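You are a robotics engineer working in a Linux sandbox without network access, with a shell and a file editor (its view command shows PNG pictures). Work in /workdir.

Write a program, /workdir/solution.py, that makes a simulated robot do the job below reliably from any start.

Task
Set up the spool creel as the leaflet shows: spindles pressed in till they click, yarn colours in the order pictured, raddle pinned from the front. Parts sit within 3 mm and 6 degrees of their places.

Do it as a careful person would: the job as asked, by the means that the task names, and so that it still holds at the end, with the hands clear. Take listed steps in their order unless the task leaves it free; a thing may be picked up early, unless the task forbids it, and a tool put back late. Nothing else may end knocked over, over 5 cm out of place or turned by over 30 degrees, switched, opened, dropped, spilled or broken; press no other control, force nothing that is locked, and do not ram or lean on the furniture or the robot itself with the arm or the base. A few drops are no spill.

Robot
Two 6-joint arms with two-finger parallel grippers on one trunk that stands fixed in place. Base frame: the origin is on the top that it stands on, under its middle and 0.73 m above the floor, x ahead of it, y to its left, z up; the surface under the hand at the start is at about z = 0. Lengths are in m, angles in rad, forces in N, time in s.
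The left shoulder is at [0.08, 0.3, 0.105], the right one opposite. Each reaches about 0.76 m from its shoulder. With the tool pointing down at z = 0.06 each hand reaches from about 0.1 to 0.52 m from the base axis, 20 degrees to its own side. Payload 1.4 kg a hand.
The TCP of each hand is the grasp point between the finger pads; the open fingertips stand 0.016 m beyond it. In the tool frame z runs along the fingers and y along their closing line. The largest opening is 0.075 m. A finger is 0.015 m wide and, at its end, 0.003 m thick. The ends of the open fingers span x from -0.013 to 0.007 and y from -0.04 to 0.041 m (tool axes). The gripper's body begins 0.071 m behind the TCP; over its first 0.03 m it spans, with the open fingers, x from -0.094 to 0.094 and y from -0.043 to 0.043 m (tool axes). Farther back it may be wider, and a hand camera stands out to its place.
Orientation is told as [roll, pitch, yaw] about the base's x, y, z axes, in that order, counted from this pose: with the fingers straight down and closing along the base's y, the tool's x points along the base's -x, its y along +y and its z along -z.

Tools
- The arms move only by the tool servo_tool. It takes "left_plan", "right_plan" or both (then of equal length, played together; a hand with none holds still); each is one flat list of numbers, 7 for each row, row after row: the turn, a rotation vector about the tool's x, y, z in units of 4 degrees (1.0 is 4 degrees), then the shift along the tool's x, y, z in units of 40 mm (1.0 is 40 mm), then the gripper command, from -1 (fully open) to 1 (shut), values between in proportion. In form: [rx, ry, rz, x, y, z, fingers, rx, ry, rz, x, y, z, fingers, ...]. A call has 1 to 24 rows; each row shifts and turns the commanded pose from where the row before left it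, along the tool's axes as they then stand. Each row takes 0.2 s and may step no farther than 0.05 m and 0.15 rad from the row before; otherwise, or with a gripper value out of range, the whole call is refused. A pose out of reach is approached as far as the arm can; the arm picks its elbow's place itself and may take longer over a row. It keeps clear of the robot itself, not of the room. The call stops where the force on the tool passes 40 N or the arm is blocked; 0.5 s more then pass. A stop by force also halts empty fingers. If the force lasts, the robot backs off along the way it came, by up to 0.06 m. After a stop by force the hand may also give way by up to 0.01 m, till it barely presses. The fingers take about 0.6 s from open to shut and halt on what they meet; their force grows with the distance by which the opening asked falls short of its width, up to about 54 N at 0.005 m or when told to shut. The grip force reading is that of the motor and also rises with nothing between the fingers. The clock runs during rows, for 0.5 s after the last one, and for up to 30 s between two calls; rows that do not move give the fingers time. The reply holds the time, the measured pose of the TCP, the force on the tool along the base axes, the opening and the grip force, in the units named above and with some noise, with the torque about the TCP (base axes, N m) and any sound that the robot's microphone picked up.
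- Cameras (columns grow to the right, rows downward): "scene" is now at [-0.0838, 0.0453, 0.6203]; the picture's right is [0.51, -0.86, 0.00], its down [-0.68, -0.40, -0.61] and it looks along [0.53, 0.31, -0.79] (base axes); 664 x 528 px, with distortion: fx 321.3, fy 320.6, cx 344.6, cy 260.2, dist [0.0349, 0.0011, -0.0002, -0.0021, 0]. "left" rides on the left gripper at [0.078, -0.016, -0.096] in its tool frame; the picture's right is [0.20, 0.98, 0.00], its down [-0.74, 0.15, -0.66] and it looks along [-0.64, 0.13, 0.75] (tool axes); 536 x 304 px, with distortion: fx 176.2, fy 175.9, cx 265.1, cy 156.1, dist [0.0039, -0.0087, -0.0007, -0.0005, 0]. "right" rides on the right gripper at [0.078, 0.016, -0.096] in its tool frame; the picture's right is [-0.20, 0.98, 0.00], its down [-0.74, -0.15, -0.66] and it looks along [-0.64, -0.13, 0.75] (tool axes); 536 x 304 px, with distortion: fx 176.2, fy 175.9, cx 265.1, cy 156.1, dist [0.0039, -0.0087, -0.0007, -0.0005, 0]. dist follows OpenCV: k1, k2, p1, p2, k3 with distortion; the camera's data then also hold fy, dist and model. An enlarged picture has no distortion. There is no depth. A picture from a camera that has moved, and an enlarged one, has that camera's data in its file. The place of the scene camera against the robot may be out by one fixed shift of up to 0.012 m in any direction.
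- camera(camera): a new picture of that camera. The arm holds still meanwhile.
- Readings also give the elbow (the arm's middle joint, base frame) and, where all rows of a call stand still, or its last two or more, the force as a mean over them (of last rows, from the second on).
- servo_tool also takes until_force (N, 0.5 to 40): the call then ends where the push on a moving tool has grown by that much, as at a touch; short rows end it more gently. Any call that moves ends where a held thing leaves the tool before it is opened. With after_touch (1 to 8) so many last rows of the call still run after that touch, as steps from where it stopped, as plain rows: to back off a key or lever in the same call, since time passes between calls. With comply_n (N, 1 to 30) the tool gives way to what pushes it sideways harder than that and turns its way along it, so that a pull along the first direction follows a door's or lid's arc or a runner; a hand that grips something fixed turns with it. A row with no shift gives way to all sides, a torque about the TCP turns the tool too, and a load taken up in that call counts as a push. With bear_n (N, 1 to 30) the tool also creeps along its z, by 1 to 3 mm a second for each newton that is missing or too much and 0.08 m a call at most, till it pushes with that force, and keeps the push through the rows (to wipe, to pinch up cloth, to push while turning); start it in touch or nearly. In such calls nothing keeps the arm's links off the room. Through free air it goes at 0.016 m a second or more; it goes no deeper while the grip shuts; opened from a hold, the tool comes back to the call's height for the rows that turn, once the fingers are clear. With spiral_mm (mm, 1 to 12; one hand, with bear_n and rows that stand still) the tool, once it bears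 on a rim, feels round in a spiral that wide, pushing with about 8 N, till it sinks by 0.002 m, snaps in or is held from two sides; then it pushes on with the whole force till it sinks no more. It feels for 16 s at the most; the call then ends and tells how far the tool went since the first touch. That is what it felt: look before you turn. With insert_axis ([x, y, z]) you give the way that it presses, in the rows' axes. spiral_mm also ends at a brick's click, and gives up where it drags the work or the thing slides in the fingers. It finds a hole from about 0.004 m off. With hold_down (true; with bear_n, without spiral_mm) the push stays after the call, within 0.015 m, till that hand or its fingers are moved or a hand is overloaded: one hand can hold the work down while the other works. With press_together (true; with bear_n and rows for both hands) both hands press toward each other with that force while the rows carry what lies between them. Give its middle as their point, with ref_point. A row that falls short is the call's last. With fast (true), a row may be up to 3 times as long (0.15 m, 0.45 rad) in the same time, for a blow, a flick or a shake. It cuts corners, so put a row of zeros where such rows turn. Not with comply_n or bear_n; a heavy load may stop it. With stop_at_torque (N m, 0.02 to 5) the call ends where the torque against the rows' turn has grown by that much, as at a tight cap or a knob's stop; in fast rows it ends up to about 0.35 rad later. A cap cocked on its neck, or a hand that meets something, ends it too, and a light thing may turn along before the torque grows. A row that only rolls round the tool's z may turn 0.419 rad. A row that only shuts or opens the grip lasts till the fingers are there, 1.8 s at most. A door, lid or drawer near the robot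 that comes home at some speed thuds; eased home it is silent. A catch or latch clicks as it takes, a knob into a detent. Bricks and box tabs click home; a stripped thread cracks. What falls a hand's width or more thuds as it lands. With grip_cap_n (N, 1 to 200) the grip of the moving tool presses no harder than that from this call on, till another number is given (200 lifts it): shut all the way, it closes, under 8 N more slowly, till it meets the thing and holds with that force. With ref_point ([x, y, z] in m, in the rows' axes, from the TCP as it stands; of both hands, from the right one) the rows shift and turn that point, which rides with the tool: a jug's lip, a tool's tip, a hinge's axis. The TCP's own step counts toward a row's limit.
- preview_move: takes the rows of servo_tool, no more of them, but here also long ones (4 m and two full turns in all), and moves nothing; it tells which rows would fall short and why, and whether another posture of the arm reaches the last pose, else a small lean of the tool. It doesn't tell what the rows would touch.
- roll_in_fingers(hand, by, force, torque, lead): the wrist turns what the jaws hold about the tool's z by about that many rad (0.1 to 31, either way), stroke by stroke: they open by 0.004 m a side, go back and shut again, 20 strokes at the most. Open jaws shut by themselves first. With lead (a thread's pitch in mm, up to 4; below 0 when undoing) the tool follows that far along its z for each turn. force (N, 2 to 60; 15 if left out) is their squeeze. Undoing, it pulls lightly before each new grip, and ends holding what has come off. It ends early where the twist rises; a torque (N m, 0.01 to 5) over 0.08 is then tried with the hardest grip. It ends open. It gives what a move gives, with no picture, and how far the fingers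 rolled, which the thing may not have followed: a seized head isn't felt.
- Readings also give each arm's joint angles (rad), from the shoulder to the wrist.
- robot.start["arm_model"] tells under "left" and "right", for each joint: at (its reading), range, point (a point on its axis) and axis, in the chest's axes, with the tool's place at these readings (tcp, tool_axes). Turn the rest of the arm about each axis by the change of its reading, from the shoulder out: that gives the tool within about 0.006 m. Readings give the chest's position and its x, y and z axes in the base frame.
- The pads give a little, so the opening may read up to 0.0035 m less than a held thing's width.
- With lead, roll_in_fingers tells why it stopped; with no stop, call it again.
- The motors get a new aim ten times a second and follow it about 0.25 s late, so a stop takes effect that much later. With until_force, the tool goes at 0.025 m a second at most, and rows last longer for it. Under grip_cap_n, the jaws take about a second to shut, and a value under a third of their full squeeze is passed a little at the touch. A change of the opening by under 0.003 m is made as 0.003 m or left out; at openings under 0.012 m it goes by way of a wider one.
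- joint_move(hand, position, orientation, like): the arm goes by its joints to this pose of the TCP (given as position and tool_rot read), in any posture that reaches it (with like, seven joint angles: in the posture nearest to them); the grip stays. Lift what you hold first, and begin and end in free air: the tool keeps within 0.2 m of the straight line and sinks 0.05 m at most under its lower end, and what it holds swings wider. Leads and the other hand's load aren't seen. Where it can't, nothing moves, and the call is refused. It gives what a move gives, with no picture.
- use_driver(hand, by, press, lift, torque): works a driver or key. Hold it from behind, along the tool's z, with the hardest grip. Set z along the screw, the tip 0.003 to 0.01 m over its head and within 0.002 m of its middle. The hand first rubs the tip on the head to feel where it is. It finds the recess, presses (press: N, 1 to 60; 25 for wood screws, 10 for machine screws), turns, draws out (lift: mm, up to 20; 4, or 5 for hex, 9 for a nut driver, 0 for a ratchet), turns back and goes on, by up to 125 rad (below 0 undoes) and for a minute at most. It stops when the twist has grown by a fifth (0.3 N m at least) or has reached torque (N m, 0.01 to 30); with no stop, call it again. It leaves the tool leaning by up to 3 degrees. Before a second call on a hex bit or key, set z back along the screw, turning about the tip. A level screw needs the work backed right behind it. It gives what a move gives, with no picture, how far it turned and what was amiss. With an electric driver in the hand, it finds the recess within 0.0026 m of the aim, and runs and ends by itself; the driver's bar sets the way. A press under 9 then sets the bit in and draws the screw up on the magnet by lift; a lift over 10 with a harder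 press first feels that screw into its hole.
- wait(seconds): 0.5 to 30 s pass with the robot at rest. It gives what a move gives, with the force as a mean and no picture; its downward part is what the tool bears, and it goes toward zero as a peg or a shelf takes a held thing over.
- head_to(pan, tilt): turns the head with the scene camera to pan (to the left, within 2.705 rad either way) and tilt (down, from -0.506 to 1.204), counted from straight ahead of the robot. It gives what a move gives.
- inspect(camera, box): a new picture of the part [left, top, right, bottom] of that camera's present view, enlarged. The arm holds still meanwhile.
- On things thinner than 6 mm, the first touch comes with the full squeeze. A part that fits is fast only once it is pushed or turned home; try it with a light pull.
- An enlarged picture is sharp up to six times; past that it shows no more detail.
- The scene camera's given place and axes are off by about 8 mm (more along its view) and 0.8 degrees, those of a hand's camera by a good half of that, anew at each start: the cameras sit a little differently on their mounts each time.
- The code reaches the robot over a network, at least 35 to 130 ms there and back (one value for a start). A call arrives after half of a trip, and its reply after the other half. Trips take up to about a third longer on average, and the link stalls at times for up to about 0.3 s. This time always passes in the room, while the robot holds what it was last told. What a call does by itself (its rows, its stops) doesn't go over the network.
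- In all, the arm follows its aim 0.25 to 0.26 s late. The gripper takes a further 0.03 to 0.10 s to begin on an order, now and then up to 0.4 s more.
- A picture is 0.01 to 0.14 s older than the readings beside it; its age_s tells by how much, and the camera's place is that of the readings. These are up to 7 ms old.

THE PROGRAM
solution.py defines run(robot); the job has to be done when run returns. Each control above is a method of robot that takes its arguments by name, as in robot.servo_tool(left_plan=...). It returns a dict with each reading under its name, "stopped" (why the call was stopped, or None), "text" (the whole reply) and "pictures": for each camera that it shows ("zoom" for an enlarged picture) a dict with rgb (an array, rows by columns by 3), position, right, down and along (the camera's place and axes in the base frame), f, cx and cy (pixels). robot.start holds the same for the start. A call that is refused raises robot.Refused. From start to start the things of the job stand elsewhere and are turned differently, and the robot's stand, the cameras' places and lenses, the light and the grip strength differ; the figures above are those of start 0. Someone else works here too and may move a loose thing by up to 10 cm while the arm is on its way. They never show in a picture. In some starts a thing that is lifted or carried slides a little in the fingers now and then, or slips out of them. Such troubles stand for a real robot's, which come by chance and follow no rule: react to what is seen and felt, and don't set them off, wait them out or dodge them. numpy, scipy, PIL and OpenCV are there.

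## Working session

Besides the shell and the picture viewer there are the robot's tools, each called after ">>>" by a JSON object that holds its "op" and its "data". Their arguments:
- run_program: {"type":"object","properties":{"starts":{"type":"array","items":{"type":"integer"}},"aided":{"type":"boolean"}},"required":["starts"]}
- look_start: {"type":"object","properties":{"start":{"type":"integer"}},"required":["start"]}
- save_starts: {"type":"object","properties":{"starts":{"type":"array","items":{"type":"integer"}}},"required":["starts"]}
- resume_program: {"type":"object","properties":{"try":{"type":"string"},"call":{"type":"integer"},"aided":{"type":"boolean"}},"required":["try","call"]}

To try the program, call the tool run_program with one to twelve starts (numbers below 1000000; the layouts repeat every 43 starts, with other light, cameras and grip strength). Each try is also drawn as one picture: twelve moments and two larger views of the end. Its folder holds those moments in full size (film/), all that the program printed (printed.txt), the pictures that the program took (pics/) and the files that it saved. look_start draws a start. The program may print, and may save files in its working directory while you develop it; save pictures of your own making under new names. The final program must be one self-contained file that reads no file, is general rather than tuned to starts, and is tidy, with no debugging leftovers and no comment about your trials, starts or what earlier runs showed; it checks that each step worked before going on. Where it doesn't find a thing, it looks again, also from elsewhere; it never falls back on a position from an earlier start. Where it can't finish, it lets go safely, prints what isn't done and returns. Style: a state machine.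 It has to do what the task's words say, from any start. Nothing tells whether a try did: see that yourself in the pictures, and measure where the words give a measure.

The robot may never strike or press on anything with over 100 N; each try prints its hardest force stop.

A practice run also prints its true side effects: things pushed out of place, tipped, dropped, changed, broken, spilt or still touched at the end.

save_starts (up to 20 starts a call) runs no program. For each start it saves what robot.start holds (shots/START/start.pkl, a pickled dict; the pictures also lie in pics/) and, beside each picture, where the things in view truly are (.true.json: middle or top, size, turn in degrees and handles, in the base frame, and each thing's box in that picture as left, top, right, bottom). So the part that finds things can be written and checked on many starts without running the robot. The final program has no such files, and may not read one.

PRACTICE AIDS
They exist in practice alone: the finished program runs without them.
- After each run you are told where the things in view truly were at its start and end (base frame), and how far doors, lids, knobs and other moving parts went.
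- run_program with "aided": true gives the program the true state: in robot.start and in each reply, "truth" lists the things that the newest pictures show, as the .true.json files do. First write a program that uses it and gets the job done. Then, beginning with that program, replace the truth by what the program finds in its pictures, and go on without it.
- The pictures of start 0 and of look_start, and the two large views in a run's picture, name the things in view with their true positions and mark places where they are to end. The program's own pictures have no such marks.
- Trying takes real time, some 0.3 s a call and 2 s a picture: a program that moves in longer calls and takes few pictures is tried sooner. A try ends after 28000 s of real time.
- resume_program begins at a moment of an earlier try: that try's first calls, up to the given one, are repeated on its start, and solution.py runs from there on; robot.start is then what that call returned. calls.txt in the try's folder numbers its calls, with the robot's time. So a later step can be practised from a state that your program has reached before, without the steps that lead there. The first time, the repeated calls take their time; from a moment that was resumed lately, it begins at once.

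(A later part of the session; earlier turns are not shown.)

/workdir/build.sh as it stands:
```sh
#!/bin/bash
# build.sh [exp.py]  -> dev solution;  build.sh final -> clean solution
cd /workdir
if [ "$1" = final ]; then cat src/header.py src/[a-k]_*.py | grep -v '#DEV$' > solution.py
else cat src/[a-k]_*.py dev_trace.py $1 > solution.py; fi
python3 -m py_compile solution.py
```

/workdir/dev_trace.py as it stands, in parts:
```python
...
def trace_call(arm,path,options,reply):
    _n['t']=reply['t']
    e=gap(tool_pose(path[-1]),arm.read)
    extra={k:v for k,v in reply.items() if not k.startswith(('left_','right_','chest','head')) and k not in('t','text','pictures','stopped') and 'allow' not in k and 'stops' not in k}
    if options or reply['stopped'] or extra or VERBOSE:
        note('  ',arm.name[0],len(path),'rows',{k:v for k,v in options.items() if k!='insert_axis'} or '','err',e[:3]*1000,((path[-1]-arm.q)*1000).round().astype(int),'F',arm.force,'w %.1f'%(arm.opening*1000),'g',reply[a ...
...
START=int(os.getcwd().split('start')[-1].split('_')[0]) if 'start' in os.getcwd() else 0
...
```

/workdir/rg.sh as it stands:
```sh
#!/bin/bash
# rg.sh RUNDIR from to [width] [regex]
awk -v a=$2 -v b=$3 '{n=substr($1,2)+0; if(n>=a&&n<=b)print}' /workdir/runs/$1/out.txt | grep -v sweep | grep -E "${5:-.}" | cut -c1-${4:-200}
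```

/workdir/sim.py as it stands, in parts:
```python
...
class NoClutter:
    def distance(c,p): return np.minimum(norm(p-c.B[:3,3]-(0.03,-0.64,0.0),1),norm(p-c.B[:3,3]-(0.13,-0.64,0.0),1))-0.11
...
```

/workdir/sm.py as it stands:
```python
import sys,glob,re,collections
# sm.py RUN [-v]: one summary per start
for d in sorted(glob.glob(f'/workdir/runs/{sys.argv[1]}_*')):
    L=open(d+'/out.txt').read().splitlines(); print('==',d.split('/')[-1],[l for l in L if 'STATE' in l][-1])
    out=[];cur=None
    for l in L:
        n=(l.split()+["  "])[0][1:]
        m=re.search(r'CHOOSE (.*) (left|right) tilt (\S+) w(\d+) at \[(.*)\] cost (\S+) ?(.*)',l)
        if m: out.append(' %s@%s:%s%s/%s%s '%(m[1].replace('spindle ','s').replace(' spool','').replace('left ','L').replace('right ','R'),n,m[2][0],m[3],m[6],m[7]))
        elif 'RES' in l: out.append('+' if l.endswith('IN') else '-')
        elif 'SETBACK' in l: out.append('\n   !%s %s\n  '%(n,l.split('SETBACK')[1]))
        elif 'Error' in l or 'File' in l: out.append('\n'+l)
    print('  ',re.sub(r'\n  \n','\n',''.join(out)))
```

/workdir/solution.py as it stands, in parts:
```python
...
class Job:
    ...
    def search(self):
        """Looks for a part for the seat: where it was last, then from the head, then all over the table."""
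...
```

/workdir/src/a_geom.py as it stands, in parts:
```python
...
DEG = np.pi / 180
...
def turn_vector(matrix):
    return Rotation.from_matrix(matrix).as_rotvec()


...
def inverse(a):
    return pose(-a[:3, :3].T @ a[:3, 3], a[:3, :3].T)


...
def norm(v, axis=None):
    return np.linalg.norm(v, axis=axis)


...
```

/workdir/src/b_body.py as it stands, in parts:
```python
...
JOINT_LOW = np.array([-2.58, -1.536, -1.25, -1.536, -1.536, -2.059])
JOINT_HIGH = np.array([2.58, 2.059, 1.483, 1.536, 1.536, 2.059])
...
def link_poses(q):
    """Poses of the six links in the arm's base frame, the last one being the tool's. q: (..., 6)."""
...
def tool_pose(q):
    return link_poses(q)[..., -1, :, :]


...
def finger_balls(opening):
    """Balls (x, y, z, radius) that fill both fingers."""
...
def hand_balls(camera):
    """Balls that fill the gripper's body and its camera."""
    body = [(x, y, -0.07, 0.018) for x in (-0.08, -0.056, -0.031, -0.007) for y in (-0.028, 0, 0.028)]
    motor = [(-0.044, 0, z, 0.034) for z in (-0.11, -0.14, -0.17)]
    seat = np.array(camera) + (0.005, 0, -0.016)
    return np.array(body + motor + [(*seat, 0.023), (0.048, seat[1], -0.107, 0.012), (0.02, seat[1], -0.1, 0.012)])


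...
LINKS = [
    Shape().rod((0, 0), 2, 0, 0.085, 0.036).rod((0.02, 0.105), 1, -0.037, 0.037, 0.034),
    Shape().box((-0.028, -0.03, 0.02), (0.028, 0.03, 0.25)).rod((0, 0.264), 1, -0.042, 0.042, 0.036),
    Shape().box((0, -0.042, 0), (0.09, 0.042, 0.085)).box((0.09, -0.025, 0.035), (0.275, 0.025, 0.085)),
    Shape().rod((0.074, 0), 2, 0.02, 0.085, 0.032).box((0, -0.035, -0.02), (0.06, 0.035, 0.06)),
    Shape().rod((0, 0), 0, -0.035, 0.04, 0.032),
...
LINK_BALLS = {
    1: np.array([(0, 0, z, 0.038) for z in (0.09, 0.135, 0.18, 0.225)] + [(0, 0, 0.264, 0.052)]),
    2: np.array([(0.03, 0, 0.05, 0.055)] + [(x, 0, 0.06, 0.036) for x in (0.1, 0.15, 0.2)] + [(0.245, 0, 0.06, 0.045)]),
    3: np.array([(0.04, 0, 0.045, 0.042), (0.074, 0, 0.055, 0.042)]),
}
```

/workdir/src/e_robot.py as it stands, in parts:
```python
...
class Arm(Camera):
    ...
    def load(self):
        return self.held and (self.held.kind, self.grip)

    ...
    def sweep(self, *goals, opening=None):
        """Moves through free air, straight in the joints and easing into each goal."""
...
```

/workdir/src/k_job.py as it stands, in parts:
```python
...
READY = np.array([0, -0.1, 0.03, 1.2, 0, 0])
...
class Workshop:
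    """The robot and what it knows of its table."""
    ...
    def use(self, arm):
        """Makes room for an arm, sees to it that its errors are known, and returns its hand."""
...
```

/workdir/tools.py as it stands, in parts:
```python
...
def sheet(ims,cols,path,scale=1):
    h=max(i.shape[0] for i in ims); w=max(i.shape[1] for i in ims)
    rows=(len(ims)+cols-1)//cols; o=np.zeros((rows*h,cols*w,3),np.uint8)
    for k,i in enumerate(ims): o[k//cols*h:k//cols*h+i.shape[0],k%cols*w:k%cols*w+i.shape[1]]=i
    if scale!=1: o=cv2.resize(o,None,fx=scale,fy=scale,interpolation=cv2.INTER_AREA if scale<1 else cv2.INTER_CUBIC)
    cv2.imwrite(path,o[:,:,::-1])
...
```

```bash
cd /workdir; python3 sm.py 043 | cut -c1-300; ./rg.sh 043_start43 200 320 150 "true (locking|creel)| at |push|FINAL|SETBACK|stopped|CHOOSE|RES" | grep -v "246. \+7\. \|246.  -47"
```

```text
== 043_start43 [319 436s] STATE report cpu 82 wall 928 mem 304
    Lpost@41:l45/1.9 + Rpost@94:l30/2.3 + raddle@148:l-0/2.4 ++ Lpin@207:l80/6.6 + Rpin@249:r90/5.8 -+
== 043_start52 [301 390s] STATE recover cpu 93 wall 897 mem 387
    Lpost@33:r-0/1.6 + Rpost@71:r-0/2.2 + raddle@115:r-0/2.7 ++ Lpin@179:r-50/5.0 --+ Rpin@243:r-60/6.5 
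   !262  insert the base is not where it was
   !281  insert the base is not where it was
   !301  insert the base is not where it was
  
== 043_start56 [308 423s] STATE recover cpu 88 wall 857 mem 256
    Lpost@18:l15/2.0 + Rpost@68:r-0/2.2 + raddle@114:r15/2.8 ++ Lpin@172:r-50/4.9 + Rpin@225:r-50/4.9 
   !258  grasp the pin is not where it was
   Rpin@272:r-40/5.6 
   !308  grasp the hand can't reach that far
   !308  recover the hand can't reach that far
  
== 043_start57 [154 202s] STATE recover cpu 87 wall 594 mem 312
    Lpost@38:l30/2.6 + Rpost@87:l60/3.2 
   !108  insert the hand met something
  -
   !150  insert the hand met something
   !154  carry the arm was stopped on its way
  
== 043_start60 [117 200s] STATE recover cpu 91 wall 562 mem 243
    Lpost@61:l15/2.4 -+
   !117  plan no grasp gets a part to the right post
   !117  plan no grasp gets a part to the right post
   !117  plan no grasp gets a part to the right post
  
== 043_start65 [409 547s] STATE recover cpu 88 wall 1170 mem 313
    Lpost@38:l30/1.6 + Rpost@81:r30/2.1 ----+ raddle@224:l-0/3.2 ++
   !284  plan no grasp gets a part to the left pin
   Rpin@284:r90/5.5 ----+
   !373  insert the pin doesn't go home
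  +
   !409  plan no grasp gets a part to the left pin
  
== 043_start66 [321 447s] STATE recover cpu 85 wall 905 mem 306
    Lpost@58:l-0/1.4 
   !77  carry the arm was stopped on its way
   Rpost@84:l-0/1.6 + Lpost@123:r15/3.9via  Lpost@158:l15/1.8 + raddle@202:l-0/2.3 ++
   !248  plan no grasp gets a part to the left pin
   Rpin@248:r90/5.6 -+
   !321  plan no grasp gets a part to the left pin
  
== 043_start67 [271 346s] STATE recover cpu 77 wall 845 mem 304
    Lpost@38:l-0/1.8 -+ Rpost@97:l45/3.6 --+ raddle@165:l-0/2.4 ++
   !218  plan no grasp gets a part to the left pin
   Rpin@218:r90/5.8 +
   !271  plan no grasp gets a part to the left pin
   !271  plan no grasp gets a part to the left pin
  
== 043_start73 [321 426s] STATE report cpu 78 wall 955 mem 316
    Lpost@38:l30/2.0 + Rpost@91:l15/2.2 + raddle@135:l-0/2.5 ++ Lpin@179:l80/6.7 +
   !220  insert the pin doesn't go home
  + Rpin@257:r90/5.9 -+
== 043_start74 [303 420s] STATE report cpu 87 wall 905 mem 242
    Lpost@38:l-15/2.0 + Rpost@76:r45/2.2 + raddle@139:l-0/2.9 ++ Lpin@194:l-50/5.8 + Rpin@236:l-50/5.0 +
[203 262s]    at [-0.09  0.65 -1.37  0.01  0.66  1.23] [-0.55  0.32  0.02] F [ 0.2 -2.3  1.1]
[207 265s] FINAL raddle [0.51 0.21 1.18 0.33 0.21 0.87] [ 0.07  0.05 -0.04]
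[207 265s] CHOOSE left pin left tilt 80 w16 at [ 0.  0. 51.] cost 6.6 
[222 287s]    true locking pin [203.   9.  24.] -89.0 93
[225 289s]    true locking pin [202.  10. 125.] -89.0 93
[226 292s]    true locking pin [289. 213. 149.] 9.0 92
[227 298s]    true locking pin [249. 382. 171.] -169.0 85
[228 303s]    true locking pin [192. 494. 183.] -90.0 91
[229 308s]    true locking pin [192. 494.  83.] -90.0 91
[231 310s]    at [-1.34  1.85 49.04] [ 0.16  0.31 -0.05] F [0.  2.2 2.3]
[232 310s]    true locking pin [203. 497.  82.] -90.0 91
[233 312s]    true locking pin [203. 495.  81.] -89.0 91
[235 313s]    at [-0.47  0.15 37.92] [-0.36  0.48 -0.24] F [-0.4  3.8  2.1]
[236 313s]    true locking pin [211. 495.  81.] -89.0 91
[238 319s]    at [-0.52 -0.13 28.54] [-0.5   0.75 -0.07] F [-0.2  2.3 -0.1]
[238 319s] RES pin 0 above -6.3 IN
[239 319s]    true locking pin [240. 496.  81.] -89.0 91
[240 321s]    true locking pin [241. 496.  82.] -89.0 91
[240 322s] push [ 5.   -0.03 -0.  ] [ 2.55 -1.12  0.96] [-0.2  3.6  0.1]
[241 322s]    true locking pin [251. 496.  85.] -89.0 87
[241 324s] push [12.64 -0.09 -0.  ] [12.99 -1.27  8.25] [-2.7  2.3 -0.7]
[245 326s]    at [ -6.38   0.83 -11.07] [-0.6   3.48  0.26] F [-0.4  0.  -0.7]
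[246 326s]    true locking pin [239. 498.  81.] -95.0 92
[249 330s] FINAL pin [-0.04 -0.4   5.82] [-0.   -0.08 -0.85]
[249 330s] CHOOSE right pin right tilt 90 w16 at [ 0.  0. 51.] cost 5.8 
[270 367s]    true locking pin [246. -47.  28.] -91.0 93
[271 369s]    true locking pin [205. -49.  26.] -91.0 93
[274 371s]    true locking pin [204. -49. 126.] -91.0 94
[275 374s]    true locking pin [189. 223. 231.] 110.0 90
[276 378s]    true locking pin [188. 222.  85.] 101.0 90
[278 381s]    at [-1.55 -1.73 52.58] [ 0.23 -0.39 -0.35] F [-0.6  0.8  3.4]
[279 381s]    true locking pin [203. 224.  85.] 86.0 90
[280 382s]    true locking pin [203. 224.  83.] 88.0 90
[282 384s]    at [-1.72 -0.55 38.39] [ 0.19  0.71 -0.42] F [-1.5 -1.2  0.2]
[283 384s]    true locking pin [203. 225.  84.] 86.0 90
[284 385s]    true locking pin [203. 225.  80.] 113.0 90
[285 386s]    true locking pin [203. 225.  80.] 119.0 90
[286 387s]    true locking pin [203. 225.  80.] 118.0 90
[288 388s]    at [-0.78  1.24 37.95] [0.24 0.27 0.28] F [-0.8  4.6 -5.1]
[289 388s]    true locking pin [203. 225.  81.] 108.0 90
[291 389s]    at [-0.71  0.2  37.66] [0.27 0.64 0.16] F [-0.4 -2.9 -2.3]
[292 389s]    true locking pin [239. 498.  81.] -96.0 93
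[292 389s]    true locking pin [209. 226.  83.] 87.0 90
[294 395s]    true locking pin [209. 226.  83.] 86.0 90
[294 395s]    at [-0.78 -1.49 33.45] [-0.28  0.62  0.08] F [-2.3 -4.9  1.3]
[294 395s] RES pin 0 above -1.3 OUT
[295 395s]    true locking pin [206. 226.  82.] 87.0 90
[296 397s]    true locking pin [206. 227.  84.] 81.0 90
[297 398s]    true locking pin [206. 227.  80.] 87.0 90
[298 399s]    true locking pin [206. 227.  80.] 85.0 90
[299 400s]    true locking pin [206. 227.  80.] 84.0 90
[300 400s]    at [ 1.13  0.61 34.8 ] [0.06 0.7  0.34] F [-0.5  2.9 -3.2]
[301 400s]    true locking pin [211. 227.  82.] 94.0 90
[303 406s]    at [ 1.44 -0.86 30.38] [0.07 0.76 0.17] F [-2.5 -3.8  2.6]
[303 406s] RES pin 1 above -4.4 IN
[304 406s]    true locking pin [241. 227.  81.] 76.0 90
[305 408s]    true locking pin [242. 227.  82.] 116.0 90
[305 410s] push [ 5.   -0.03 -0.  ] [ 3.89 -1.88 -0.64] [-7.4 -2.   2.8]
[306 410s]    true locking pin [242. 227.  82.] 131.0 90
[307 411s]    true locking pin [242. 227.  82.] 132.0 90
[309 412s]    at [ 1.38 -0.01  1.53] [-0.38 -0.21  0.13] F [-0.3  0.2  0. ]
[310 412s]    true locking pin [240. 228.  81.] -80.0 92
[313 416s] FINAL pin [0.   0.66 1.28] [ 0.   -0.23 -0.11]
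```

```bash
cd /workdir; for s in 43 52 56 65 66 67 73 74; do echo "== $s"; awk '/CHOOSE/{p=($0~/pin/); if(p)print} p&&/RES.*IN/{q=1} q{print} /FINAL|SETBACK/{q=0}' runs/043_start$s/out.txt | grep -E "CHOOSE|true (lock|creel|fork)|push|FINAL|SETB|STATE release" | sed -E 's/ +/ /g; s/^\[([0-9]+) [0-9]+s\]/\1/; s/true //; s/locking //; s/forked //; s/ cpu.*//; s/push \[ ?([0-9]+)[^]]*\]/push \1/' | cut -c1-60 | tr '\n' '|' | sed 's/|\([0-9]* CHOOSE\)/\n\1/g'; echo; done
```

```text
== 43
207 CHOOSE left pin left tilt 80 w16 at [ 0. 0. 51.] cost 6.|239 pin [240. 496. 81.] -89.0 91|240 post [247. 495. 52.] -90.0 1|240 pin [241. 496. 82.] -89.0 91|240 push 5 [ 2.55 -1.12 0.96] [-0.2 3.6 0.1]|241 post [247. 227. 51.] 88.0 1|241 post [256. 497. 54.] -91.0 4|241 pin [251. 496. 85.] -89.0 87|241 push 12 [12.99 -1.27 8.25] [-2.7 2.3 -0.7]|245 STATE release|246 post [247. 228. 51.] 88.0 0|246 post [253. 497. 51.] -91.0 0|246 pin [239. 498. 81.] -95.0 92|249 FINAL pin [-0.04 -0.4 5.82] [-0. -0.08 -0.85]
249 CHOOSE right pin right tilt 90 w16 at [ 0. 0. 51.] cost |304 post [247. 227. 51.] 89.0 1|304 pin [241. 227. 81.] 76.0 90|305 post [248. 227. 52.] 89.0 2|305 pin [242. 227. 82.] 116.0 90|305 push 5 [ 3.89 -1.88 -0.64] [-7.4 -2. 2.8]|306 pin [242. 227. 82.] 131.0 90|307 pin [242. 227. 82.] 132.0 90|309 STATE release|310 pin [240. 228. 81.] -80.0 92|313 FINAL pin [0. 0.66 1.28] [ 0. -0.23 -0.11]|
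== 52
179 CHOOSE left pin right tilt -50 w16 at [ 0. 0. 55.] cost |233 post [ 247. -105. 51.] 90.0 1|233 pin [ 241. -104. 81.] -91.0 89|234 post [ 248. -106. 52.] 90.0 3|234 pin [ 242. -106. 82.] -91.0 89|234 push 5 [ 2.05 -2.01 0.73] [-1.8 4.3 1.4]|235 post [ 249. -106. 52.] 90.0 4|235 post [ 246. -375. 51.] 89.0 1|235 pin [ 244. -107. 82.] -91.0 89|235 push 10 [ 3.97 -3.4 1.58] [-3.5 -3.1 -2.2]|236 post [ 258. -107. 57.] 88.0 4|236 post [ 247. -376. 52.] 88.0 3|236 pin [ 252. -109. 87.] -92.0 91|236 push 14 [11.71 -6.62 7.2 ] [-2.2 3.1 0.2]|237 post [ 258. -107. 58.] 88.0 4|237 pin [ 252. -109. 88.] -92.0 91|239 STATE release|240 post [ 256. -105. 51.] 88.0 0|240 post [ 248. -374. 51.] 88.0 0|240 pin [ 248. -104. 81.] -91.0 92|241 pin [ 248. -104. 81.] -92.0 92|243 FINAL pin [0.05 0.06 3.28] [ 0. -0.5 -0.87]
243 CHOOSE right pin right tilt -60 w16 at [ 0. 0. 55.] cost|
== 56
172 CHOOSE left pin right tilt -50 w16 at [ 0. 0. 55.] cost |215 post [247. 96. 51.] 90.0 1|215 pin [240. 96. 81.] -90.0 89|216 post [248. 95. 52.] 90.0 2|216 pin [242. 96. 82.] -90.0 89|216 push 5 [ 2.62 -1.6 0.26] [-3.5 2.7 2.5]|217 post [ 246. -175. 51.] -91.0 0|217 post [250. 95. 52.] 90.0 4|217 pin [245. 95. 82.] -91.0 88|217 push 9 [ 6.34 -3.43 0.91] [-4.5 1.3 1.4]|218 post [250. 95. 52.] 90.0 3|218 pin [245. 96. 82.] -91.0 88|219 post [249. 96. 52.] 90.0 3|219 pin [244. 96. 82.] -91.0 88|221 STATE release|222 post [247. 96. 51.] 90.0 0|222 pin [238. 95. 81.] -87.0 92|223 post [247. 96. 51.] 89.0 0|223 pin [234. 96. 81.] -94.0 92|225 FINAL pin [-0.97 0.18 8.5 ] [-0. -0.54 -0.78]
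225 CHOOSE right pin right tilt -50 w16 at [ 0. 0. 55.] cost
272 CHOOSE right pin right tilt -40 w16 at [ 0. 0. 55.] cost|
== 65
284 CHOOSE right pin right tilt 90 w16 at [ 0. 0. 51.] cost |367 post [248. 226. 52.] 90.0 4|367 post [247. 496. 52.] 90.0 2|367 pin [232. 227. 83.] -99.0 89|368 post [250. 226. 53.] 90.0 5|368 post [247. 496. 52.] 91.0 2|368 pin [235. 226. 83.] -100.0 89|368 push 5 [-2.83 1.2 -0.23] [-7.6 -4.7 2.4]|369 post [250. 226. 53.] 91.0 4|369 post [247. 496. 51.] 91.0 2|369 pin [234. 226. 83.] -102.0 89|370 post [250. 226. 52.] 91.0 4|370 post [246. 496. 51.] 91.0 2|370 pin [234. 226. 83.] -103.0 89|373 pin [233. 226. 83.] -103.0 89|373 SETBACK insert the pin doesn't go home|400 post [249. 224. 52.] 90.0 3|400 pin [241. 223. 82.] -91.0 88|401 post [250. 223. 52.] 90.0 4|401 pin [245. 221. 82.] -91.0 89|401 push 5 [ 5.1 -4.14 -0.29] [-4.5 -5.1 -1.1]|403 pin [244. 221. 82.] -91.0 89|405 STATE release|406 post [247. 225. 51.] 90.0 0|406 pin [239. 225. 81.] -89.0 92|409 FINAL pin [-0.78 0.35 0.78] [0. 0.21 0.22]|
== 66
248 CHOOSE right pin right tilt 90 w16 at [ 0. 0. 51.] cost |311 post [248. 226. 52.] 90.0 3|311 pin [239. 226. 82.] -90.0 90|312 pin [239. 226. 82.] -90.0 89|312 push 5 [1.76 0.07 0.18] [-3.7 1.4 -1.3]|313 post [247. 494. 51.] 92.0 0|313 post [253. 224. 52.] 91.0 4|313 pin [246. 224. 82.] -93.0 89|313 push 9 [ 9.12 -3.04 -0.13] [-6.4 -1.9 -2.2]|314 post [253. 224. 52.] 91.0 3|314 pin [248. 224. 82.] -93.0 89|317 STATE release|318 post [252. 224. 51.] 91.0 0|318 pin [243. 224. 81.] -78.0 92|321 FINAL pin [0.55 0.72 2.75] [ 0. -0.34 0.34]|
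== 67
218 CHOOSE right pin right tilt 90 w16 at [ 0. 0. 51.] cost |259 pin [240. 225. 81.] -86.0 91|260 pin [241. 225. 81.] -87.0 91|260 push 5 [3.44 0.07 0.53] [-3.5 3.3 0.1]|261 post [246. 495. 51.] -89.0 0|261 post [250. 224. 52.] 90.0 2|261 pin [245. 224. 82.] -91.0 90|261 push 9 [ 7.86 -1.94 1. ] [-4.5 1.8 -1.5]|262 post [246. 494. 51.] -89.0 0|262 post [250. 224. 52.] 90.0 3|264 post [250. 224. 52.] 91.0 2|265 post [250. 224. 51.] 91.0 1|265 pin [244. 225. 82.] -91.0 90|267 STATE release|268 post [249. 224. 51.] 90.0 0|268 pin [241. 224. 81.] -79.0 92|271 FINAL pin [0.51 0.63 2.52] [-0. -0.27 0.07]|
== 73
179 CHOOSE left pin left tilt 80 w16 at [ 0. 0. 51.] cost 6.|215 post [247. 225. 51.] -90.0 1|215 post [248. 495. 52.] -90.0 4|215 pin [233. 495. 82.] -89.0 89|216 pin [233. 494. 82.] -88.0 89|216 push 5 [-4.62 -1.02 0.25] [-8.6 0. 4.8]|217 post [248. 495. 52.] -90.0 3|218 post [247. 495. 52.] -90.0 2|220 SETBACK insert the pin doesn't go home|245 post [217. 491. 51.] -84.0 0|245 pin [201. 490. 80.] -86.0 93|246 post [245. 224. 51.] -88.0 0|246 post [239. 495. 51.] -88.0 1|246 pin [224. 495. 81.] -89.0 92|246 push 5 [-3.56 -0.53 -2.76] [-3. -0.6 2.6]|247 post [245. 224. 51.] -89.0 0|247 post [241. 494. 52.] -89.0 3|247 pin [227. 494. 82.] -89.0 89|247 push 9 [ 0.26 -0.95 0.43] [-6.8 0.5 4.3]|248 post [239. 495. 51.] -89.0 2|248 pin [227. 496. 81.] -89.0 89|250 post [239. 495. 51.] -89.0 1|250 pin [227. 496. 81.] -90.0 90|253 STATE release|254 post [239. 494. 51.] -89.0 0|254 pin [227. 494. 81.] -92.0 92|255 pin [226. 493. 81.] 104.0 93|257 FINAL pin [-0.6 -0.27 6.11] [ 0. -0.21 -0.15]
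257 CHOOSE right pin right tilt 90 w16 at [ 0. 0. 51.] cost |306 post [246. 223. 52.] -89.0 3|306 pin [237. 221. 82.] -93.0 89|307 post [247. 223. 52.] -89.0 4|307 pin [240. 221. 82.] -94.0 89|307 pin [226. 492. 81.] 104.0 93|307 push 5 [ 2.9 -1.34 -0.39] [-3.7 1.7 2.5]|308 post [253. 221. 52.] -88.0 5|308 post [240. 491. 51.] -87.0 1|308 pin [248. 219. 83.] -96.0 88|308 pin [226. 489. 81.] 107.0 93|308 push 9 [12.09 -5.38 -0.13] [-5.9 -1.3 1.3]|309 pin [226. 490. 81.] 107.0 93|310 post [253. 221. 52.] -88.0 4|310 pin [226. 490. 81.] 106.0 93|312 STATE release|313 post [251. 223. 51.] -88.0 0|313 post [240. 492. 51.] -87.0 0|313 pin [243. 223. 81.] -79.0 92|313 pin [226. 491. 81.] 104.0 93|316 FINAL pin [0.52 0.43 2.67] [-0. -0.41 -0.08]|
== 74
194 CHOOSE left pin left tilt -50 w16 at [ 0. 0. 55.] cost 5|226 post [246. 396. 51.] 89.0 1|226 pin [238. 397. 81.] -91.0 91|227 post [247. 396. 52.] 90.0 2|227 pin [240. 397. 82.] -91.0 90|227 push 5 [0.67 1.22 1.3 ] [-0.4 1.6 0.7]|228 post [251. 397. 53.] 89.0 4|228 post [246. 126. 51.] -91.0 0|228 pin [246. 399. 83.] -91.0 89|228 push 12 [7.26 3.56 5.67] [-1.3 -5.1 -5.2]|229 post [258. 400. 56.] 88.0 4|229 post [247. 129. 51.] -93.0 0|229 pin [254. 401. 87.] -92.0 86|229 push 18 [15.65 6.21 12.68] [-1.7 -1.2 -1.3]|230 post [259. 400. 56.] 88.0 4|232 STATE release|233 post [256. 399. 51.] 88.0 0|233 post [247. 129. 51.] -92.0 0|233 pin [246. 399. 81.] -91.0 92|236 FINAL pin [-0.52 -0.41 2.48] [-0. -0.85 0.18]
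236 CHOOSE right pin left tilt -50 w16 at [ 0. 0. 55.] cost |289 post [247. 128. 51.] -92.0 1|289 pin [239. 127. 81.] -92.0 92|290 pin [241. 128. 81.] -92.0 92|290 push 5 [ 1.41 -0.1 1.17] [-1.2 2.7 -1.4]|291 post [256. 399. 51.] 89.0 0|291 post [250. 129. 52.] -92.0 4|291 pin [246. 399. 81.] -90.0 92|291 pin [245. 130. 82.] -91.0 88|291 push 11 [6.58 2.74 4.89] [-5.8 -1.7 0. ]|292 pin [245. 129. 82.] -91.0 88|293 post [249. 129. 52.] -92.0 3|293 pin [245. 128. 82.] -92.0 88|294 pin [244. 128. 82.] -92.0 88|295 STATE release|296 pin [240. 129. 81.] -92.0 92|297 post [247. 129. 51.] -91.0 0|297 pin [238. 129. 81.] -88.0 92|299 FINAL pin [-0.07 0.12 4.6 ] [-0. -0.39 0.37]|
```

```bash
cd /workdir; ./rg.sh 043_start57 87 112 170 "true (fork)| at |stopped|SETBACK|grip off|pre-close|rows.*(force|block)" | tail -14; echo; ./rg.sh 043_start66 58 84 190 "true|SETBACK|grip off|pre-close|rows.*(force|block|short)"|tail -8;  grep -E "^\[7[0-7] .*sweep" runs/043_start66/out.txt | cut -c1-150; echo; ./rg.sh 043_start56 236 260 150 "true lock|pre-close|pic |SETB" | cut -c1-70 | tail -12
```

```text
[87 145s] CHOOSE right post left tilt 60 w24 at [ 0.  0. 48.] cost 3.2 
[98 158s] pre-close [ 0.78 -0.26 -0.11 12.88  5.41  5.11] 
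[99 158s]    true forked post [313.  25.  43.] -121.0 0
[100 160s]    true forked post [313.  26.  70.] -122.0 0
[102 162s] grip off [ 0.29  0.26  0.45 -1.34 -7.2  -0.41] w 23.400000000000002
[103 162s]    true forked post [280. 129. 156.] -106.0 1
[104 165s]    true forked post [243. 221.  87.] -91.0 1
[106 167s]    true forked post [243. 222.  87.] -91.0 1
[106 167s]    at [-1.58 -3.81 35.73] [-0.38  0.35 -0.9 ] F [ 0.5 -2.1  2.1]
[107 167s]    true forked post [243. 217.  86.] -93.0 1
[108 168s]    true forked post [243. 214.  86.] -95.0 1
[108 169s]    l 3 rows  err [ -3.44 -11.22  14.04] [ 18  -5  60 -38  56 -49] F [-0.8  0.  12.8] w 23.4 g 55.3  3 (left hand): the force on the tool passed its limit at 42
[108 169s] SETBACK insert the hand met something
[110 170s]    true forked post [243. 220.  84.] -92.0 1

[71 143s] pre-close [-0.43 -0.16 -0.06 -5.48  4.89  1.32] 
[72 143s]    true forked post [203.  87.  43.] -12.0 1
[73 145s]    true forked post [202.  87.  70.] -12.0 1
[75 147s] grip off [-0.39  0.16 -0.17  1.83 -2.92  2.58] w 29.5
[76 147s]    true forked post [202.  88. 172.] -12.0 6
[77 150s]    true forked post [316. 397.  67.] 65.0 1
[77 154s] SETBACK carry the arm was stopped on its way
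[78 154s]    true forked post [316. 397.  67.] 65.0 0
[75 147s]    sweep l [-0.89  0.06  0.36  1.13  0.   -0.62] -> [-0.88 -0.02  0.03  1.44  0.   -0.62]
[76 150s]    sweep l [-0.88 -0.03  0.03  1.44  0.   -0.62] -> [ 0.89  0.1   0.07  1.4   0.02 -0.62]

[240 321s]    pic 56 r f152 r8 pin 0.85/123 base 0.71/211 leaflet 0.49
[245 325s]    pic 57 r f152 r8 pin 0.79/122 base 0.72/217 leaflet 0.51
[250 329s]    pic 58 r f152 r8 pin 0.80/123 base 0.71/217 leaflet 0.42
[255 333s]    pic 59 r f152 r8 pin 0.85/123 base 0.70/210 leaflet 0.45
[255 333s] pre-close [ 5.69 -7.53 28.26 -8.9  28.86  3.12] [21.36 28.2
[258 338s] SETBACK grasp the pin is not where it was
```

```bash
cd /workdir; grep -E "^\[10[2-4] .*sweep" runs/043_start57/out.txt | cut -c1-150; ./rg.sh 043_start57 106 109 230 "rows"; ./rg.sh 043_start56 225 250 200 "sweep|rows" | tail -5; grep -E "^\[22[5-9] .*sweep" runs/043_start56/out.txt | cut -c1-150; ls runs/043_start57/film; python3 - <<'E'
import cv2,glob
from tools import sheet
f=sorted(glob.glob('/workdir/runs/043_start57/film/*'))
g=sorted(glob.glob('/workdir/runs/043_start56/film/*'))
sheet([cv2.imread(x)[:,:,::-1] for x in (f[10],g[10])],2,'/workdir/view/a.png',1.0)
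E
```

```text
[102 162s]    sweep l [-0.94 -0.17  0.96 -0.25  0.33 -0.29] -> [-0.89 -0.65  0.85  0.43  0.51 -0.44]
[103 165s]    sweep l [-0.88 -0.66  0.85  0.44  0.5  -0.43] -> [-0.84 -1.07  1.22  0.57  0.69 -0.59]
[107 168s]    l 3 rows  err [-3.45 -6.86 11.79] [  7  -4  56 -49  45 -25] F [-6.4  6.9 26.9] w 23.4 g 55.0  ["row 2 (row 2: the arm would meet the robot's body; short by 0.008 m and 0.0 rad)", [{'name': 'blue warp spool', 'centre'
[108 169s]    l 3 rows  err [ -3.44 -11.22  14.04] [ 18  -5  60 -38  56 -49] F [-0.8  0.  12.8] w 23.4 g 55.3  3 (left hand): the force on the tool passed its limit at 42 N (the readings ["row 2 (row 2: the arm would meet the robo
[109 170s]    l 3 rows  err [ 0.  -0.3  0.1] [-2  2  0  1  4 -5] F [-0.5  0.8 13.2] w 23.4 g 55.1  [[{'name': 'blue warp spool', 'centre': [0.307, 0.676, 0.034], 'size': [0.044, 0.044, 0.068], 'yaw': -103.0, 'tilt': 0, 'foot_top_z
[242 324s]    r 5 rows  err [-21.64  -3.18  24.17] [ 145   30   89 -241  -23  186] F [-1.7 -2.2  2.9] w 34.2 g 0.0  ["row 3 (row 3: the arm would meet the robot's body; short by 0.008 m and 0.0 rad)",
[243 325s]    r 5 rows  err [-20.95  -1.57  23.08] [ 141   37   80 -235  -27  185] F [-1.7  2.   0.8] w 34.2 g 0.0  ["row 3 (row 3: the arm would meet the robot's body; short by 0.007 m and 0.0 rad)",
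[246 327s]    r 4 rows  err [-20.7   -1.06  24.27] [ 139   41   82 -240  -28  186] F [-1.3 -0.5  2.1] w 34.2 g 0.1  ["row 2 (row 2: the arm would meet the robot's body; short by 0.005 m and 0.0 rad)",
[247 328s]    r 5 rows  err [-19.62  -0.53  24.19] [ 133   44   80 -234  -29  172] F [-1.4 -1.2  1.3] w 34.2 g 0.2  ["row 3 (row 3: the arm would meet the robot's body; short by 0.007 m and 0.0 rad)",
[248 329s]    r 4 rows  err [-19.63   1.1   25.  ] [ 131   51   79 -240  -30  168] F [-1.1 -4.   1.6] w 34.2 g 0.1  ["row 2 (row 2: the arm would meet the robot's body; short by 0.005 m and 0.0 rad)",
[225 301s]    sweep r [ 1.42 -0.21  0.82  0.   -0.57  1.48] -> [ 1.41 -0.27  0.4   0.46 -0.58  1.5 ]
[226 305s]    sweep r [ 1.4  -0.27  0.4   0.46 -0.57  1.5 ] -> [-1.35 -0.47  0.73  1.32  0.75 -1.28]
[228 314s]    sweep r [-1.35 -0.47  0.73  1.33  0.74 -1.28] -> [-1.35 -0.44  0.91  1.11  0.75 -1.28]
00_0s.png
01_13s.png
02_58s.png
03_73s.png
04_88s.png
05_99s.png
06_122s.png
07_137s.png
08_153s.png
09_170s.png
10_190s.png
11_202s.png
```

View /workdir/view/a.png

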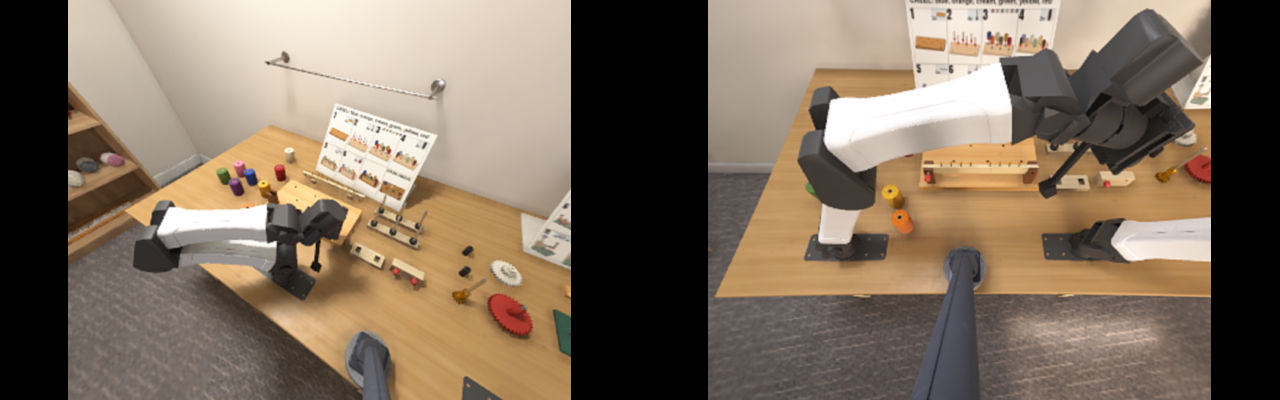

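```bash
cd /workdir; rm -rf runs/043_*/pics; python3 - <<'E'
s=open('dev_trace.py').read()
s=s.replace("k not in('t','text','pictures','stopped')","k not in('t','text','pictures','stopped','truth')")
open('dev_trace.py','w').write(s)
E
cat > exp13.py <<'E'
def selfgap(q):
    L=link_poses(q); best=np.full(len(q),1.0); low=np.full(len(q),1.0)
    for k,balls in [(5,finger_balls(0.075)),(5,hand_balls((0.078,-0.016,-0.096))),(3,LINK_BALLS[3])]:
        P=balls[:,:3]@L[:,k,:3,:3].transpose(0,2,1)+L[:,k,None,:3,3]; low=np.minimum(low,(P[...,2]-balls[:,3]).min(1))
        for j in (0,1):
            loc=(P-L[:,j,None,:3,3])@L[:,j,:3,:3]
            best=np.minimum(best,(LINKS[j].distance(loc.reshape(-1,3)).reshape(len(q),-1)-balls[:,3]).min(1))
    return best,low
def run(robot):
    w=Workshop(robot); a=w.arms[0]; a.sweep(READY); rng=np.random.default_rng(START); out=[]
    Q=rng.uniform(JOINT_LOW+0.05,JOINT_HIGH-0.05,(60000,6)); Q[:,0]=rng.uniform(-0.7,1.3,len(Q))
    T=tool_pose(Q); Q=Q[(T[:,2,3]>0.01)&(T[:,2,3]<0.25)&(T[:,2,2]<0.2)&(norm(T[:,:2,3],1)<0.33)]
    g,low=selfgap(Q); Q=Q[(g>-0.04)&(g<0.035)&(low>-0.005)]
    t0=time.time()
    for q in Q:
        sh=np.r_[np.linspace(0,.7,9)[1:],np.linspace(.7,1,17)[1:]]; path=a.q+sh[:,None]*(q-a.q); rows=[]; last=tool_pose(a.q)
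        for aim in tool_pose(path):
            st=inverse(last)@aim; rows+=[*(turn_vector(st[:3,:3])/(4*DEG)),*(st[:3,3]/.04),-1]; last=aim
        try: r=robot.preview_move(left_plan=[float(v) for v in rows]); out.append((path,{k:v for k,v in r.items() if k!='pictures'}))
        except robot.Refused as e: out.append((path,{'text':'REFUSED '+str(e)}))
        if time.time()-t0>420: break
    pickle.dump(out,open('prev.pkl','wb')); print(len(out),len(Q))
E
./build.sh exp13.py
```

```text
(no output)
```

>>> {"op": "run_program", "data": {"starts": [0,43,86]}}

```text
start 0: the program ran to its end; ended at 61 s after 1429 calls; force stops 0; side effects: none; picture: runs/044_start0/film.png
truly, at the start (base frame, m): blue warp spool middle [0.327, 0.695, 0.034], turned -92.0 degrees; orange warp spool middle [0.136, 0.556, 0.034], turned -98.0 degrees; cream warp spool middle [0.49, 0.687, 0.034], turned -93.0 degrees; green warp spool middle [0.102, 0.663, 0.034], turned 119.0 degrees; yellow warp spool middle [0.268, 0.574, 0.034], turned -91.0 degrees; red warp spool middle [0.506, 0.609, 0.034], turned 124.0 degrees; forked post middle [0.45, -0.089, 0.043], turned 79.0 degrees; forked post middle [0.247, -0.087, 0.043], turned 136.0 degrees; raddle middle [0.458, 0.36, 0.027], turned -90.0 degrees; locking pin middle [0.246, 0.007, 0.028], turned -90.0 degrees; locking pin middle [0.246, -0.047, 0.028], turned -90.0 degrees; spool spindle middle [0.363, 0.13, 0.057], turned -90.0 degrees; spool spindle middle [0.363, 0.06, 0.057], turned -90.0 degrees; spool spindle middle [0.363, -0.01, 0.057], turned -90.0 degrees; spool spindle middle [0.433, 0.13, 0.057], turned -90.0 degrees; spool spindle middle [0.433, 0.06, 0.057], turned -90.0 degrees
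truly, at the end (base frame, m): blue warp spool middle [0.327, 0.695, 0.034], turned -92.0 degrees; orange warp spool middle [0.136, 0.556, 0.034], turned -98.0 degrees; cream warp spool middle [0.49, 0.687, 0.034], turned -93.0 degrees; green warp spool middle [0.102, 0.663, 0.034], turned 119.0 degrees; yellow warp spool middle [0.268, 0.574, 0.034], turned -91.0 degrees; red warp spool middle [0.506, 0.609, 0.034], turned 124.0 degrees; forked post middle [0.45, -0.089, 0.043], turned 79.0 degrees; forked post middle [0.247, -0.087, 0.043], turned 136.0 degrees; raddle middle [0.458, 0.36, 0.027], turned -90.0 degrees; locking pin middle [0.246, 0.007, 0.028], turned -90.0 degrees; locking pin middle [0.246, -0.047, 0.028], turned -90.0 degrees; spool spindle middle [0.363, 0.13, 0.057], turned -90.0 degrees; spool spindle middle [0.363, 0.06, 0.057], turned -90.0 degrees; spool spindle middle [0.363, -0.01, 0.057], turned -90.0 degrees; spool spindle middle [0.433, 0.13, 0.057], turned -90.0 degrees; spool spindle middle [0.433, 0.06, 0.057], turned -90.0 degrees
1428 1428

start 43: the program ran to its end; ended at 139 s after 1420 calls; force stops 0; side effects: none; picture: runs/044_start43/film.png
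truly, at the start (base frame, m): blue warp spool middle [0.327, 0.695, 0.034], turned -92.0 degrees; orange warp spool middle [0.136, 0.556, 0.034], turned -98.0 degrees; cream warp spool middle [0.49, 0.687, 0.034], turned -93.0 degrees; green warp spool middle [0.102, 0.663, 0.034], turned 119.0 degrees; yellow warp spool middle [0.268, 0.574, 0.034], turned -91.0 degrees; red warp spool middle [0.506, 0.609, 0.034], turned 124.0 degrees; forked post middle [0.45, -0.089, 0.043], turned 79.0 degrees; forked post middle [0.247, -0.087, 0.043], turned 136.0 degrees; raddle middle [0.458, 0.36, 0.027], turned -90.0 degrees; locking pin middle [0.246, 0.007, 0.028], turned -90.0 degrees; locking pin middle [0.246, -0.047, 0.028], turned -90.0 degrees; spool spindle middle [0.363, 0.13, 0.057], turned -90.0 degrees; spool spindle middle [0.363, 0.06, 0.057], turned -90.0 degrees; spool spindle middle [0.363, -0.01, 0.057], turned -90.0 degrees; spool spindle middle [0.433, 0.13, 0.057], turned -90.0 degrees; spool spindle middle [0.433, 0.06, 0.057], turned -90.0 degrees
truly, at the end (base frame, m): blue warp spool middle [0.327, 0.695, 0.034], turned -92.0 degrees; orange warp spool middle [0.136, 0.556, 0.034], turned -98.0 degrees; cream warp spool middle [0.49, 0.687, 0.034], turned -93.0 degrees; green warp spool middle [0.102, 0.663, 0.034], turned 119.0 degrees; yellow warp spool middle [0.268, 0.574, 0.034], turned -91.0 degrees; red warp spool middle [0.506, 0.609, 0.034], turned 124.0 degrees; forked post middle [0.45, -0.089, 0.043], turned 79.0 degrees; forked post middle [0.247, -0.087, 0.043], turned 136.0 degrees; raddle middle [0.458, 0.36, 0.027], turned -90.0 degrees; locking pin middle [0.246, 0.007, 0.028], turned -90.0 degrees; locking pin middle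 [0.246, -0.047, 0.028], turned -90.0 degrees; spool spindle middle [0.363, 0.13, 0.057], turned -90.0 degrees; spool spindle middle [0.363, 0.06, 0.057], turned -90.0 degrees; spool spindle middle [0.363, -0.01, 0.057], turned -90.0 degrees; spool spindle middle [0.433, 0.13, 0.057], turned -90.0 degrees; spool spindle middle [0.433, 0.06, 0.057], turned -90.0 degrees
1419 1419

start 86: the program ran to its end; ended at 205 s after 1374 calls; force stops 0; side effects: none; picture: runs/044_start86/film.png
truly, at the start (base frame, m): blue warp spool middle [0.327, 0.695, 0.034], turned -92.0 degrees; orange warp spool middle [0.136, 0.556, 0.034], turned -98.0 degrees; cream warp spool middle [0.49, 0.687, 0.034], turned -93.0 degrees; green warp spool middle [0.102, 0.663, 0.034], turned 119.0 degrees; yellow warp spool middle [0.268, 0.574, 0.034], turned -91.0 degrees; red warp spool middle [0.506, 0.609, 0.034], turned 124.0 degrees; forked post middle [0.45, -0.089, 0.043], turned 79.0 degrees; forked post middle [0.247, -0.087, 0.043], turned 136.0 degrees; raddle middle [0.458, 0.36, 0.027], turned -90.0 degrees; locking pin middle [0.246, 0.007, 0.028], turned -90.0 degrees; locking pin middle [0.246, -0.047, 0.028], turned -90.0 degrees; spool spindle middle [0.363, 0.13, 0.057], turned -90.0 degrees; spool spindle middle [0.363, 0.06, 0.057], turned -90.0 degrees; spool spindle middle [0.363, -0.01, 0.057], turned -90.0 degrees; spool spindle middle [0.433, 0.13, 0.057], turned -90.0 degrees; spool spindle middle [0.433, 0.06, 0.057], turned -90.0 degrees
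truly, at the end (base frame, m): blue warp spool middle [0.327, 0.695, 0.034], turned -92.0 degrees; orange warp spool middle [0.136, 0.556, 0.034], turned -98.0 degrees; cream warp spool middle [0.49, 0.687, 0.034], turned -93.0 degrees; green warp spool middle [0.102, 0.663, 0.034], turned 119.0 degrees; yellow warp spool middle [0.268, 0.574, 0.034], turned -91.0 degrees; red warp spool middle [0.506, 0.609, 0.034], turned 124.0 degrees; forked post middle [0.45, -0.089, 0.043], turned 79.0 degrees; forked post middle [0.247, -0.087, 0.043], turned 136.0 degrees; raddle middle [0.458, 0.36, 0.027], turned -90.0 degrees; locking pin middle [0.246, 0.007, 0.028], turned -90.0 degrees; locking pin middle [0.246, -0.047, 0.028], turned -90.0 degrees; spool spindle middle [0.363, 0.13, 0.057], turned -90.0 degrees; spool spindle middle [0.363, 0.06, 0.057], turned -90.0 degrees; spool spindle middle [0.363, -0.01, 0.057], turned -90.0 degrees; spool spindle middle [0.433, 0.13, 0.057], turned -90.0 degrees; spool spindle middle [0.433, 0.06, 0.057], turned -90.0 degrees
1373 1373
```

```bash
cd /workdir; python3 - <<'E'
import pickle,glob,re,collections
D=sum((pickle.load(open(f,'rb')) for f in glob.glob('runs/044_*/prev.pkl')),[])
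print(len(D),D[0][1].keys())
C=collections.Counter(re.sub(r'[-\d.]+','#',d[1]['text'])[:150] for d in D)
for k,n in C.most_common(6): print(n,k)
print([d[1]['text'][:700] for d in D if 'body' in d[1]['text']][3])
E
```

```text
4220 dict_keys(['stopped', 'text', 'left hand would fall short'])
1987 every row is in reach
286 left hand would fall short: row #, #, #, #, #, #, #, #, #, #, #, #, #, #, #, #, # (row #: the arm would meet the robot's body; short by # m and # rad;
182 left hand would fall short: row #, #, #, #, #, #, #, #, #, #, #, #, #, #, #, #, #, # (row #: the arm would meet the robot's body; short by # m and # r
130 left hand would fall short: row # (row #: the arm would meet the robot's body; short by # m and # rad; no clear posture reaches the last pose from her
123 left hand would fall short: row #, #, #, #, #, #, #, #, # (row #: the arm would meet the robot's body; short by # m and # rad; no clear posture reache
114 left hand would fall short: row #, #, #, #, #, #, #, # (row #: the arm would meet the robot's body; short by # m and # rad; no clear posture reaches t
left hand would fall short: row 18, 19, 20, 21, 22, 23, 24 (row 18: the arm would meet the robot's body; short by 0.005 m and 0.017 rad; no clear posture reaches the last pose from here; it does with the tool turned by [0.192, -0.052, -0.489] rad about the base axes)
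```

```bash
cd /workdir; ./build.sh; cat > t_self.py <<'E'
import os,glob,re
os.chdir('/tmp'); exec(open('/workdir/solution.py').read())
D=sum((pickle.load(open(f,'rb')) for f in glob.glob('/workdir/runs/044_*/prev.pkl')),[])
free,hit,why=[],[],collections.Counter()
for path,r in D:
    m=re.search(r'\(row (\d+): ([^;]*); short by ([\d.]+) m',r['text'])
    if not m:
        if 'in reach' in r['text']: free+=list(path[-6:])
        else: why[r['text'][:60]]+=1
        continue
    k=int(m[1])-1; why[m[2]]+=1
    free+=list(path[max(0,k-5):max(0,k-1)])
    if 'body' in m[2] and k>=8: hit.append((path[k],path[k-1],float(m[3])))
free=np.array(free); H=np.array([h[0] for h in hit]); HB=np.array([h[1] for h in hit]); SH=np.array([h[2] for h in hit])
if __name__=='__main__':
  print(why,len(free),len(H))
  hb=hand_balls((0.078,-0.016,-0.096))
  sets={'fing':(5,finger_balls(0.075)),'body':(5,hb[:12]),'motor':(5,hb[12:15]),'cam':(5,hb[15:]),'l3':(3,LINK_BALLS[3]),'l2':(2,LINK_BALLS[2][2:])}
  def dist(q):
    L=link_poses(q); out={}
    for n,(k,balls) in sets.items():
        P=balls[:,:3]@L[:,k,:3,:3].transpose(0,2,1)+L[:,k,None,:3,3]
        for j in (0,1):
            loc=(P-L[:,j,None,:3,3])@L[:,j,:3,:3]
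            out[n,j]=(LINKS[j].distance(loc.reshape(-1,3)).reshape(len(q),-1)-balls[:,3]).min(1)*1000
    return list(out),np.array(list(out.values())).T
  K,dh=dist(H); _,df=dist(free)
  for i,k in enumerate(K):
    a=dh[dh.argmin(1)==i,i]; print(k,len(a),np.percentile(a,[5,25,50,75,95,100]).round() if len(a) else '','free',np.percentile(df[:,i],[0,0.1,1]).round())
E
python3 t_self.py
```

```text
Counter({"the arm would meet the robot's body": 2176, 'joint 4 at its end (1 is at the shoulder)': 33, "the arm can't take that pose from this posture": 15, 'joint 6 at its end (1 is at the shoulder)': 5, 'joint 2 at its end (1 is at the shoulder)': 4}) 20854 1662
('fing', 0) 563 [-5.  1.  5. 10. 24. 54.] free [-7.  0.  7.]
('fing', 1) 0  free [ 8. 14. 22.]
('body', 0) 127 [-1.  4.  9. 15. 28. 46.] free [-1.  3. 10.]
('body', 1) 0  free [10. 17. 26.]
('motor', 0) 168 [-10.  -5.  -0.   6.  28.  40.] free [-7. -1.  9.]
('motor', 1) 0  free [ 5. 12. 24.]
('cam', 0) 416 [-12.  -7.  -1.   4.  19.  39.] free [-39. -25. -10.]
('cam', 1) 384 [-11.  -5.  -0.   5.  10.  34.] free [-34. -20.  -6.]
('l3', 0) 0  free [30. 39. 53.]
('l3', 1) 0  free [46. 55. 67.]
('l2', 0) 0  free [19. 21. 32.]
('l2', 1) 4 [25. 27. 29. 33. 40. 41.] free [16. 17. 23.]
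```

```bash
cd /workdir; cat > t_self2.py <<'E'
__name__='x'; exec(open('/workdir/t_self.py').read())
hb=hand_balls((0.078,-0.016,-0.096))
sets={'fing':(5,finger_balls(0.075)),'body':(5,hb[:12]),'motor':(5,hb[12:15]),'cam':(5,hb[15:16]),'stalk':(5,hb[16:]),'l3':(3,LINK_BALLS[3]),'l2':(2,LINK_BALLS[2][2:])}
import matplotlib; matplotlib.use('Agg'); import matplotlib.pyplot as plt
def near(q):
    L=link_poses(q); best=np.full(len(q),1.0); P0=np.zeros((len(q),3)); who=np.zeros(len(q),int); R=np.zeros(len(q))
    for i,(n,(k,balls)) in enumerate(sets.items()):
        P=balls[:,:3]@L[:,k,:3,:3].transpose(0,2,1)+L[:,k,None,:3,3]
        for j in (0,1):
            loc=(P-L[:,j,None,:3,3])@L[:,j,:3,:3]; d=LINKS[j].distance(loc.reshape(-1,3)).reshape(len(q),-1)-balls[:,3]
            a=d.argmin(1); m=d.min(1)<best; best[m]=d.min(1)[m]; P0[m]=((P-L[:,0,None,:3,3])@L[:,0,:3,:3])[np.arange(len(q)),a][m]; who[m]=i+10*j
    return best*1000,P0*1000,who
bh,ph,wh=near(H); bf,pf,wf=near(free)
o=np.argsort(-bh)[:14]
for i in o: print(H[i],round(bh[i]),ph[i].round(),wh[i],SH[i])
print(near(np.array([[-0.84,-1.07,1.22,0.57,0.69,-0.59],[-1.35,-0.44,0.91,1.11,0.75,-1.28]])))
fig,ax=plt.subplots(2,3,figsize=(15,9))
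for a,(w,t) in zip(ax.T,[((0,),'fing'),((1,2),'body/motor'),((3,4,13,14),'cam')]):
    m=np.isin(wh,w); f=np.isin(wf,w)&(bf<0)
    for b,(u,v) in zip(a,[(0,2),(0,1)]):
        s=b.scatter(ph[m,u],ph[m,v],c=bh[m],vmin=-10,vmax=30,s=12,cmap='jet'); b.scatter(pf[f,u],pf[f,v],c='k',marker='x',s=10); b.set_title(t); b.set_aspect(1); b.grid()
plt.tight_layout(); plt.savefig('/workdir/view/a.png',dpi=80)
E
python3 t_self2.py
```

```text
Traceback (most recent call last):
  File "/workdir/t_self2.py", line 4, in <module>
    import matplotlib; matplotlib.use('Agg'); import matplotlib.pyplot as plt
    ^^^^^^^^^^^^^^^^^
ModuleNotFoundError: No module named 'matplotlib'
```

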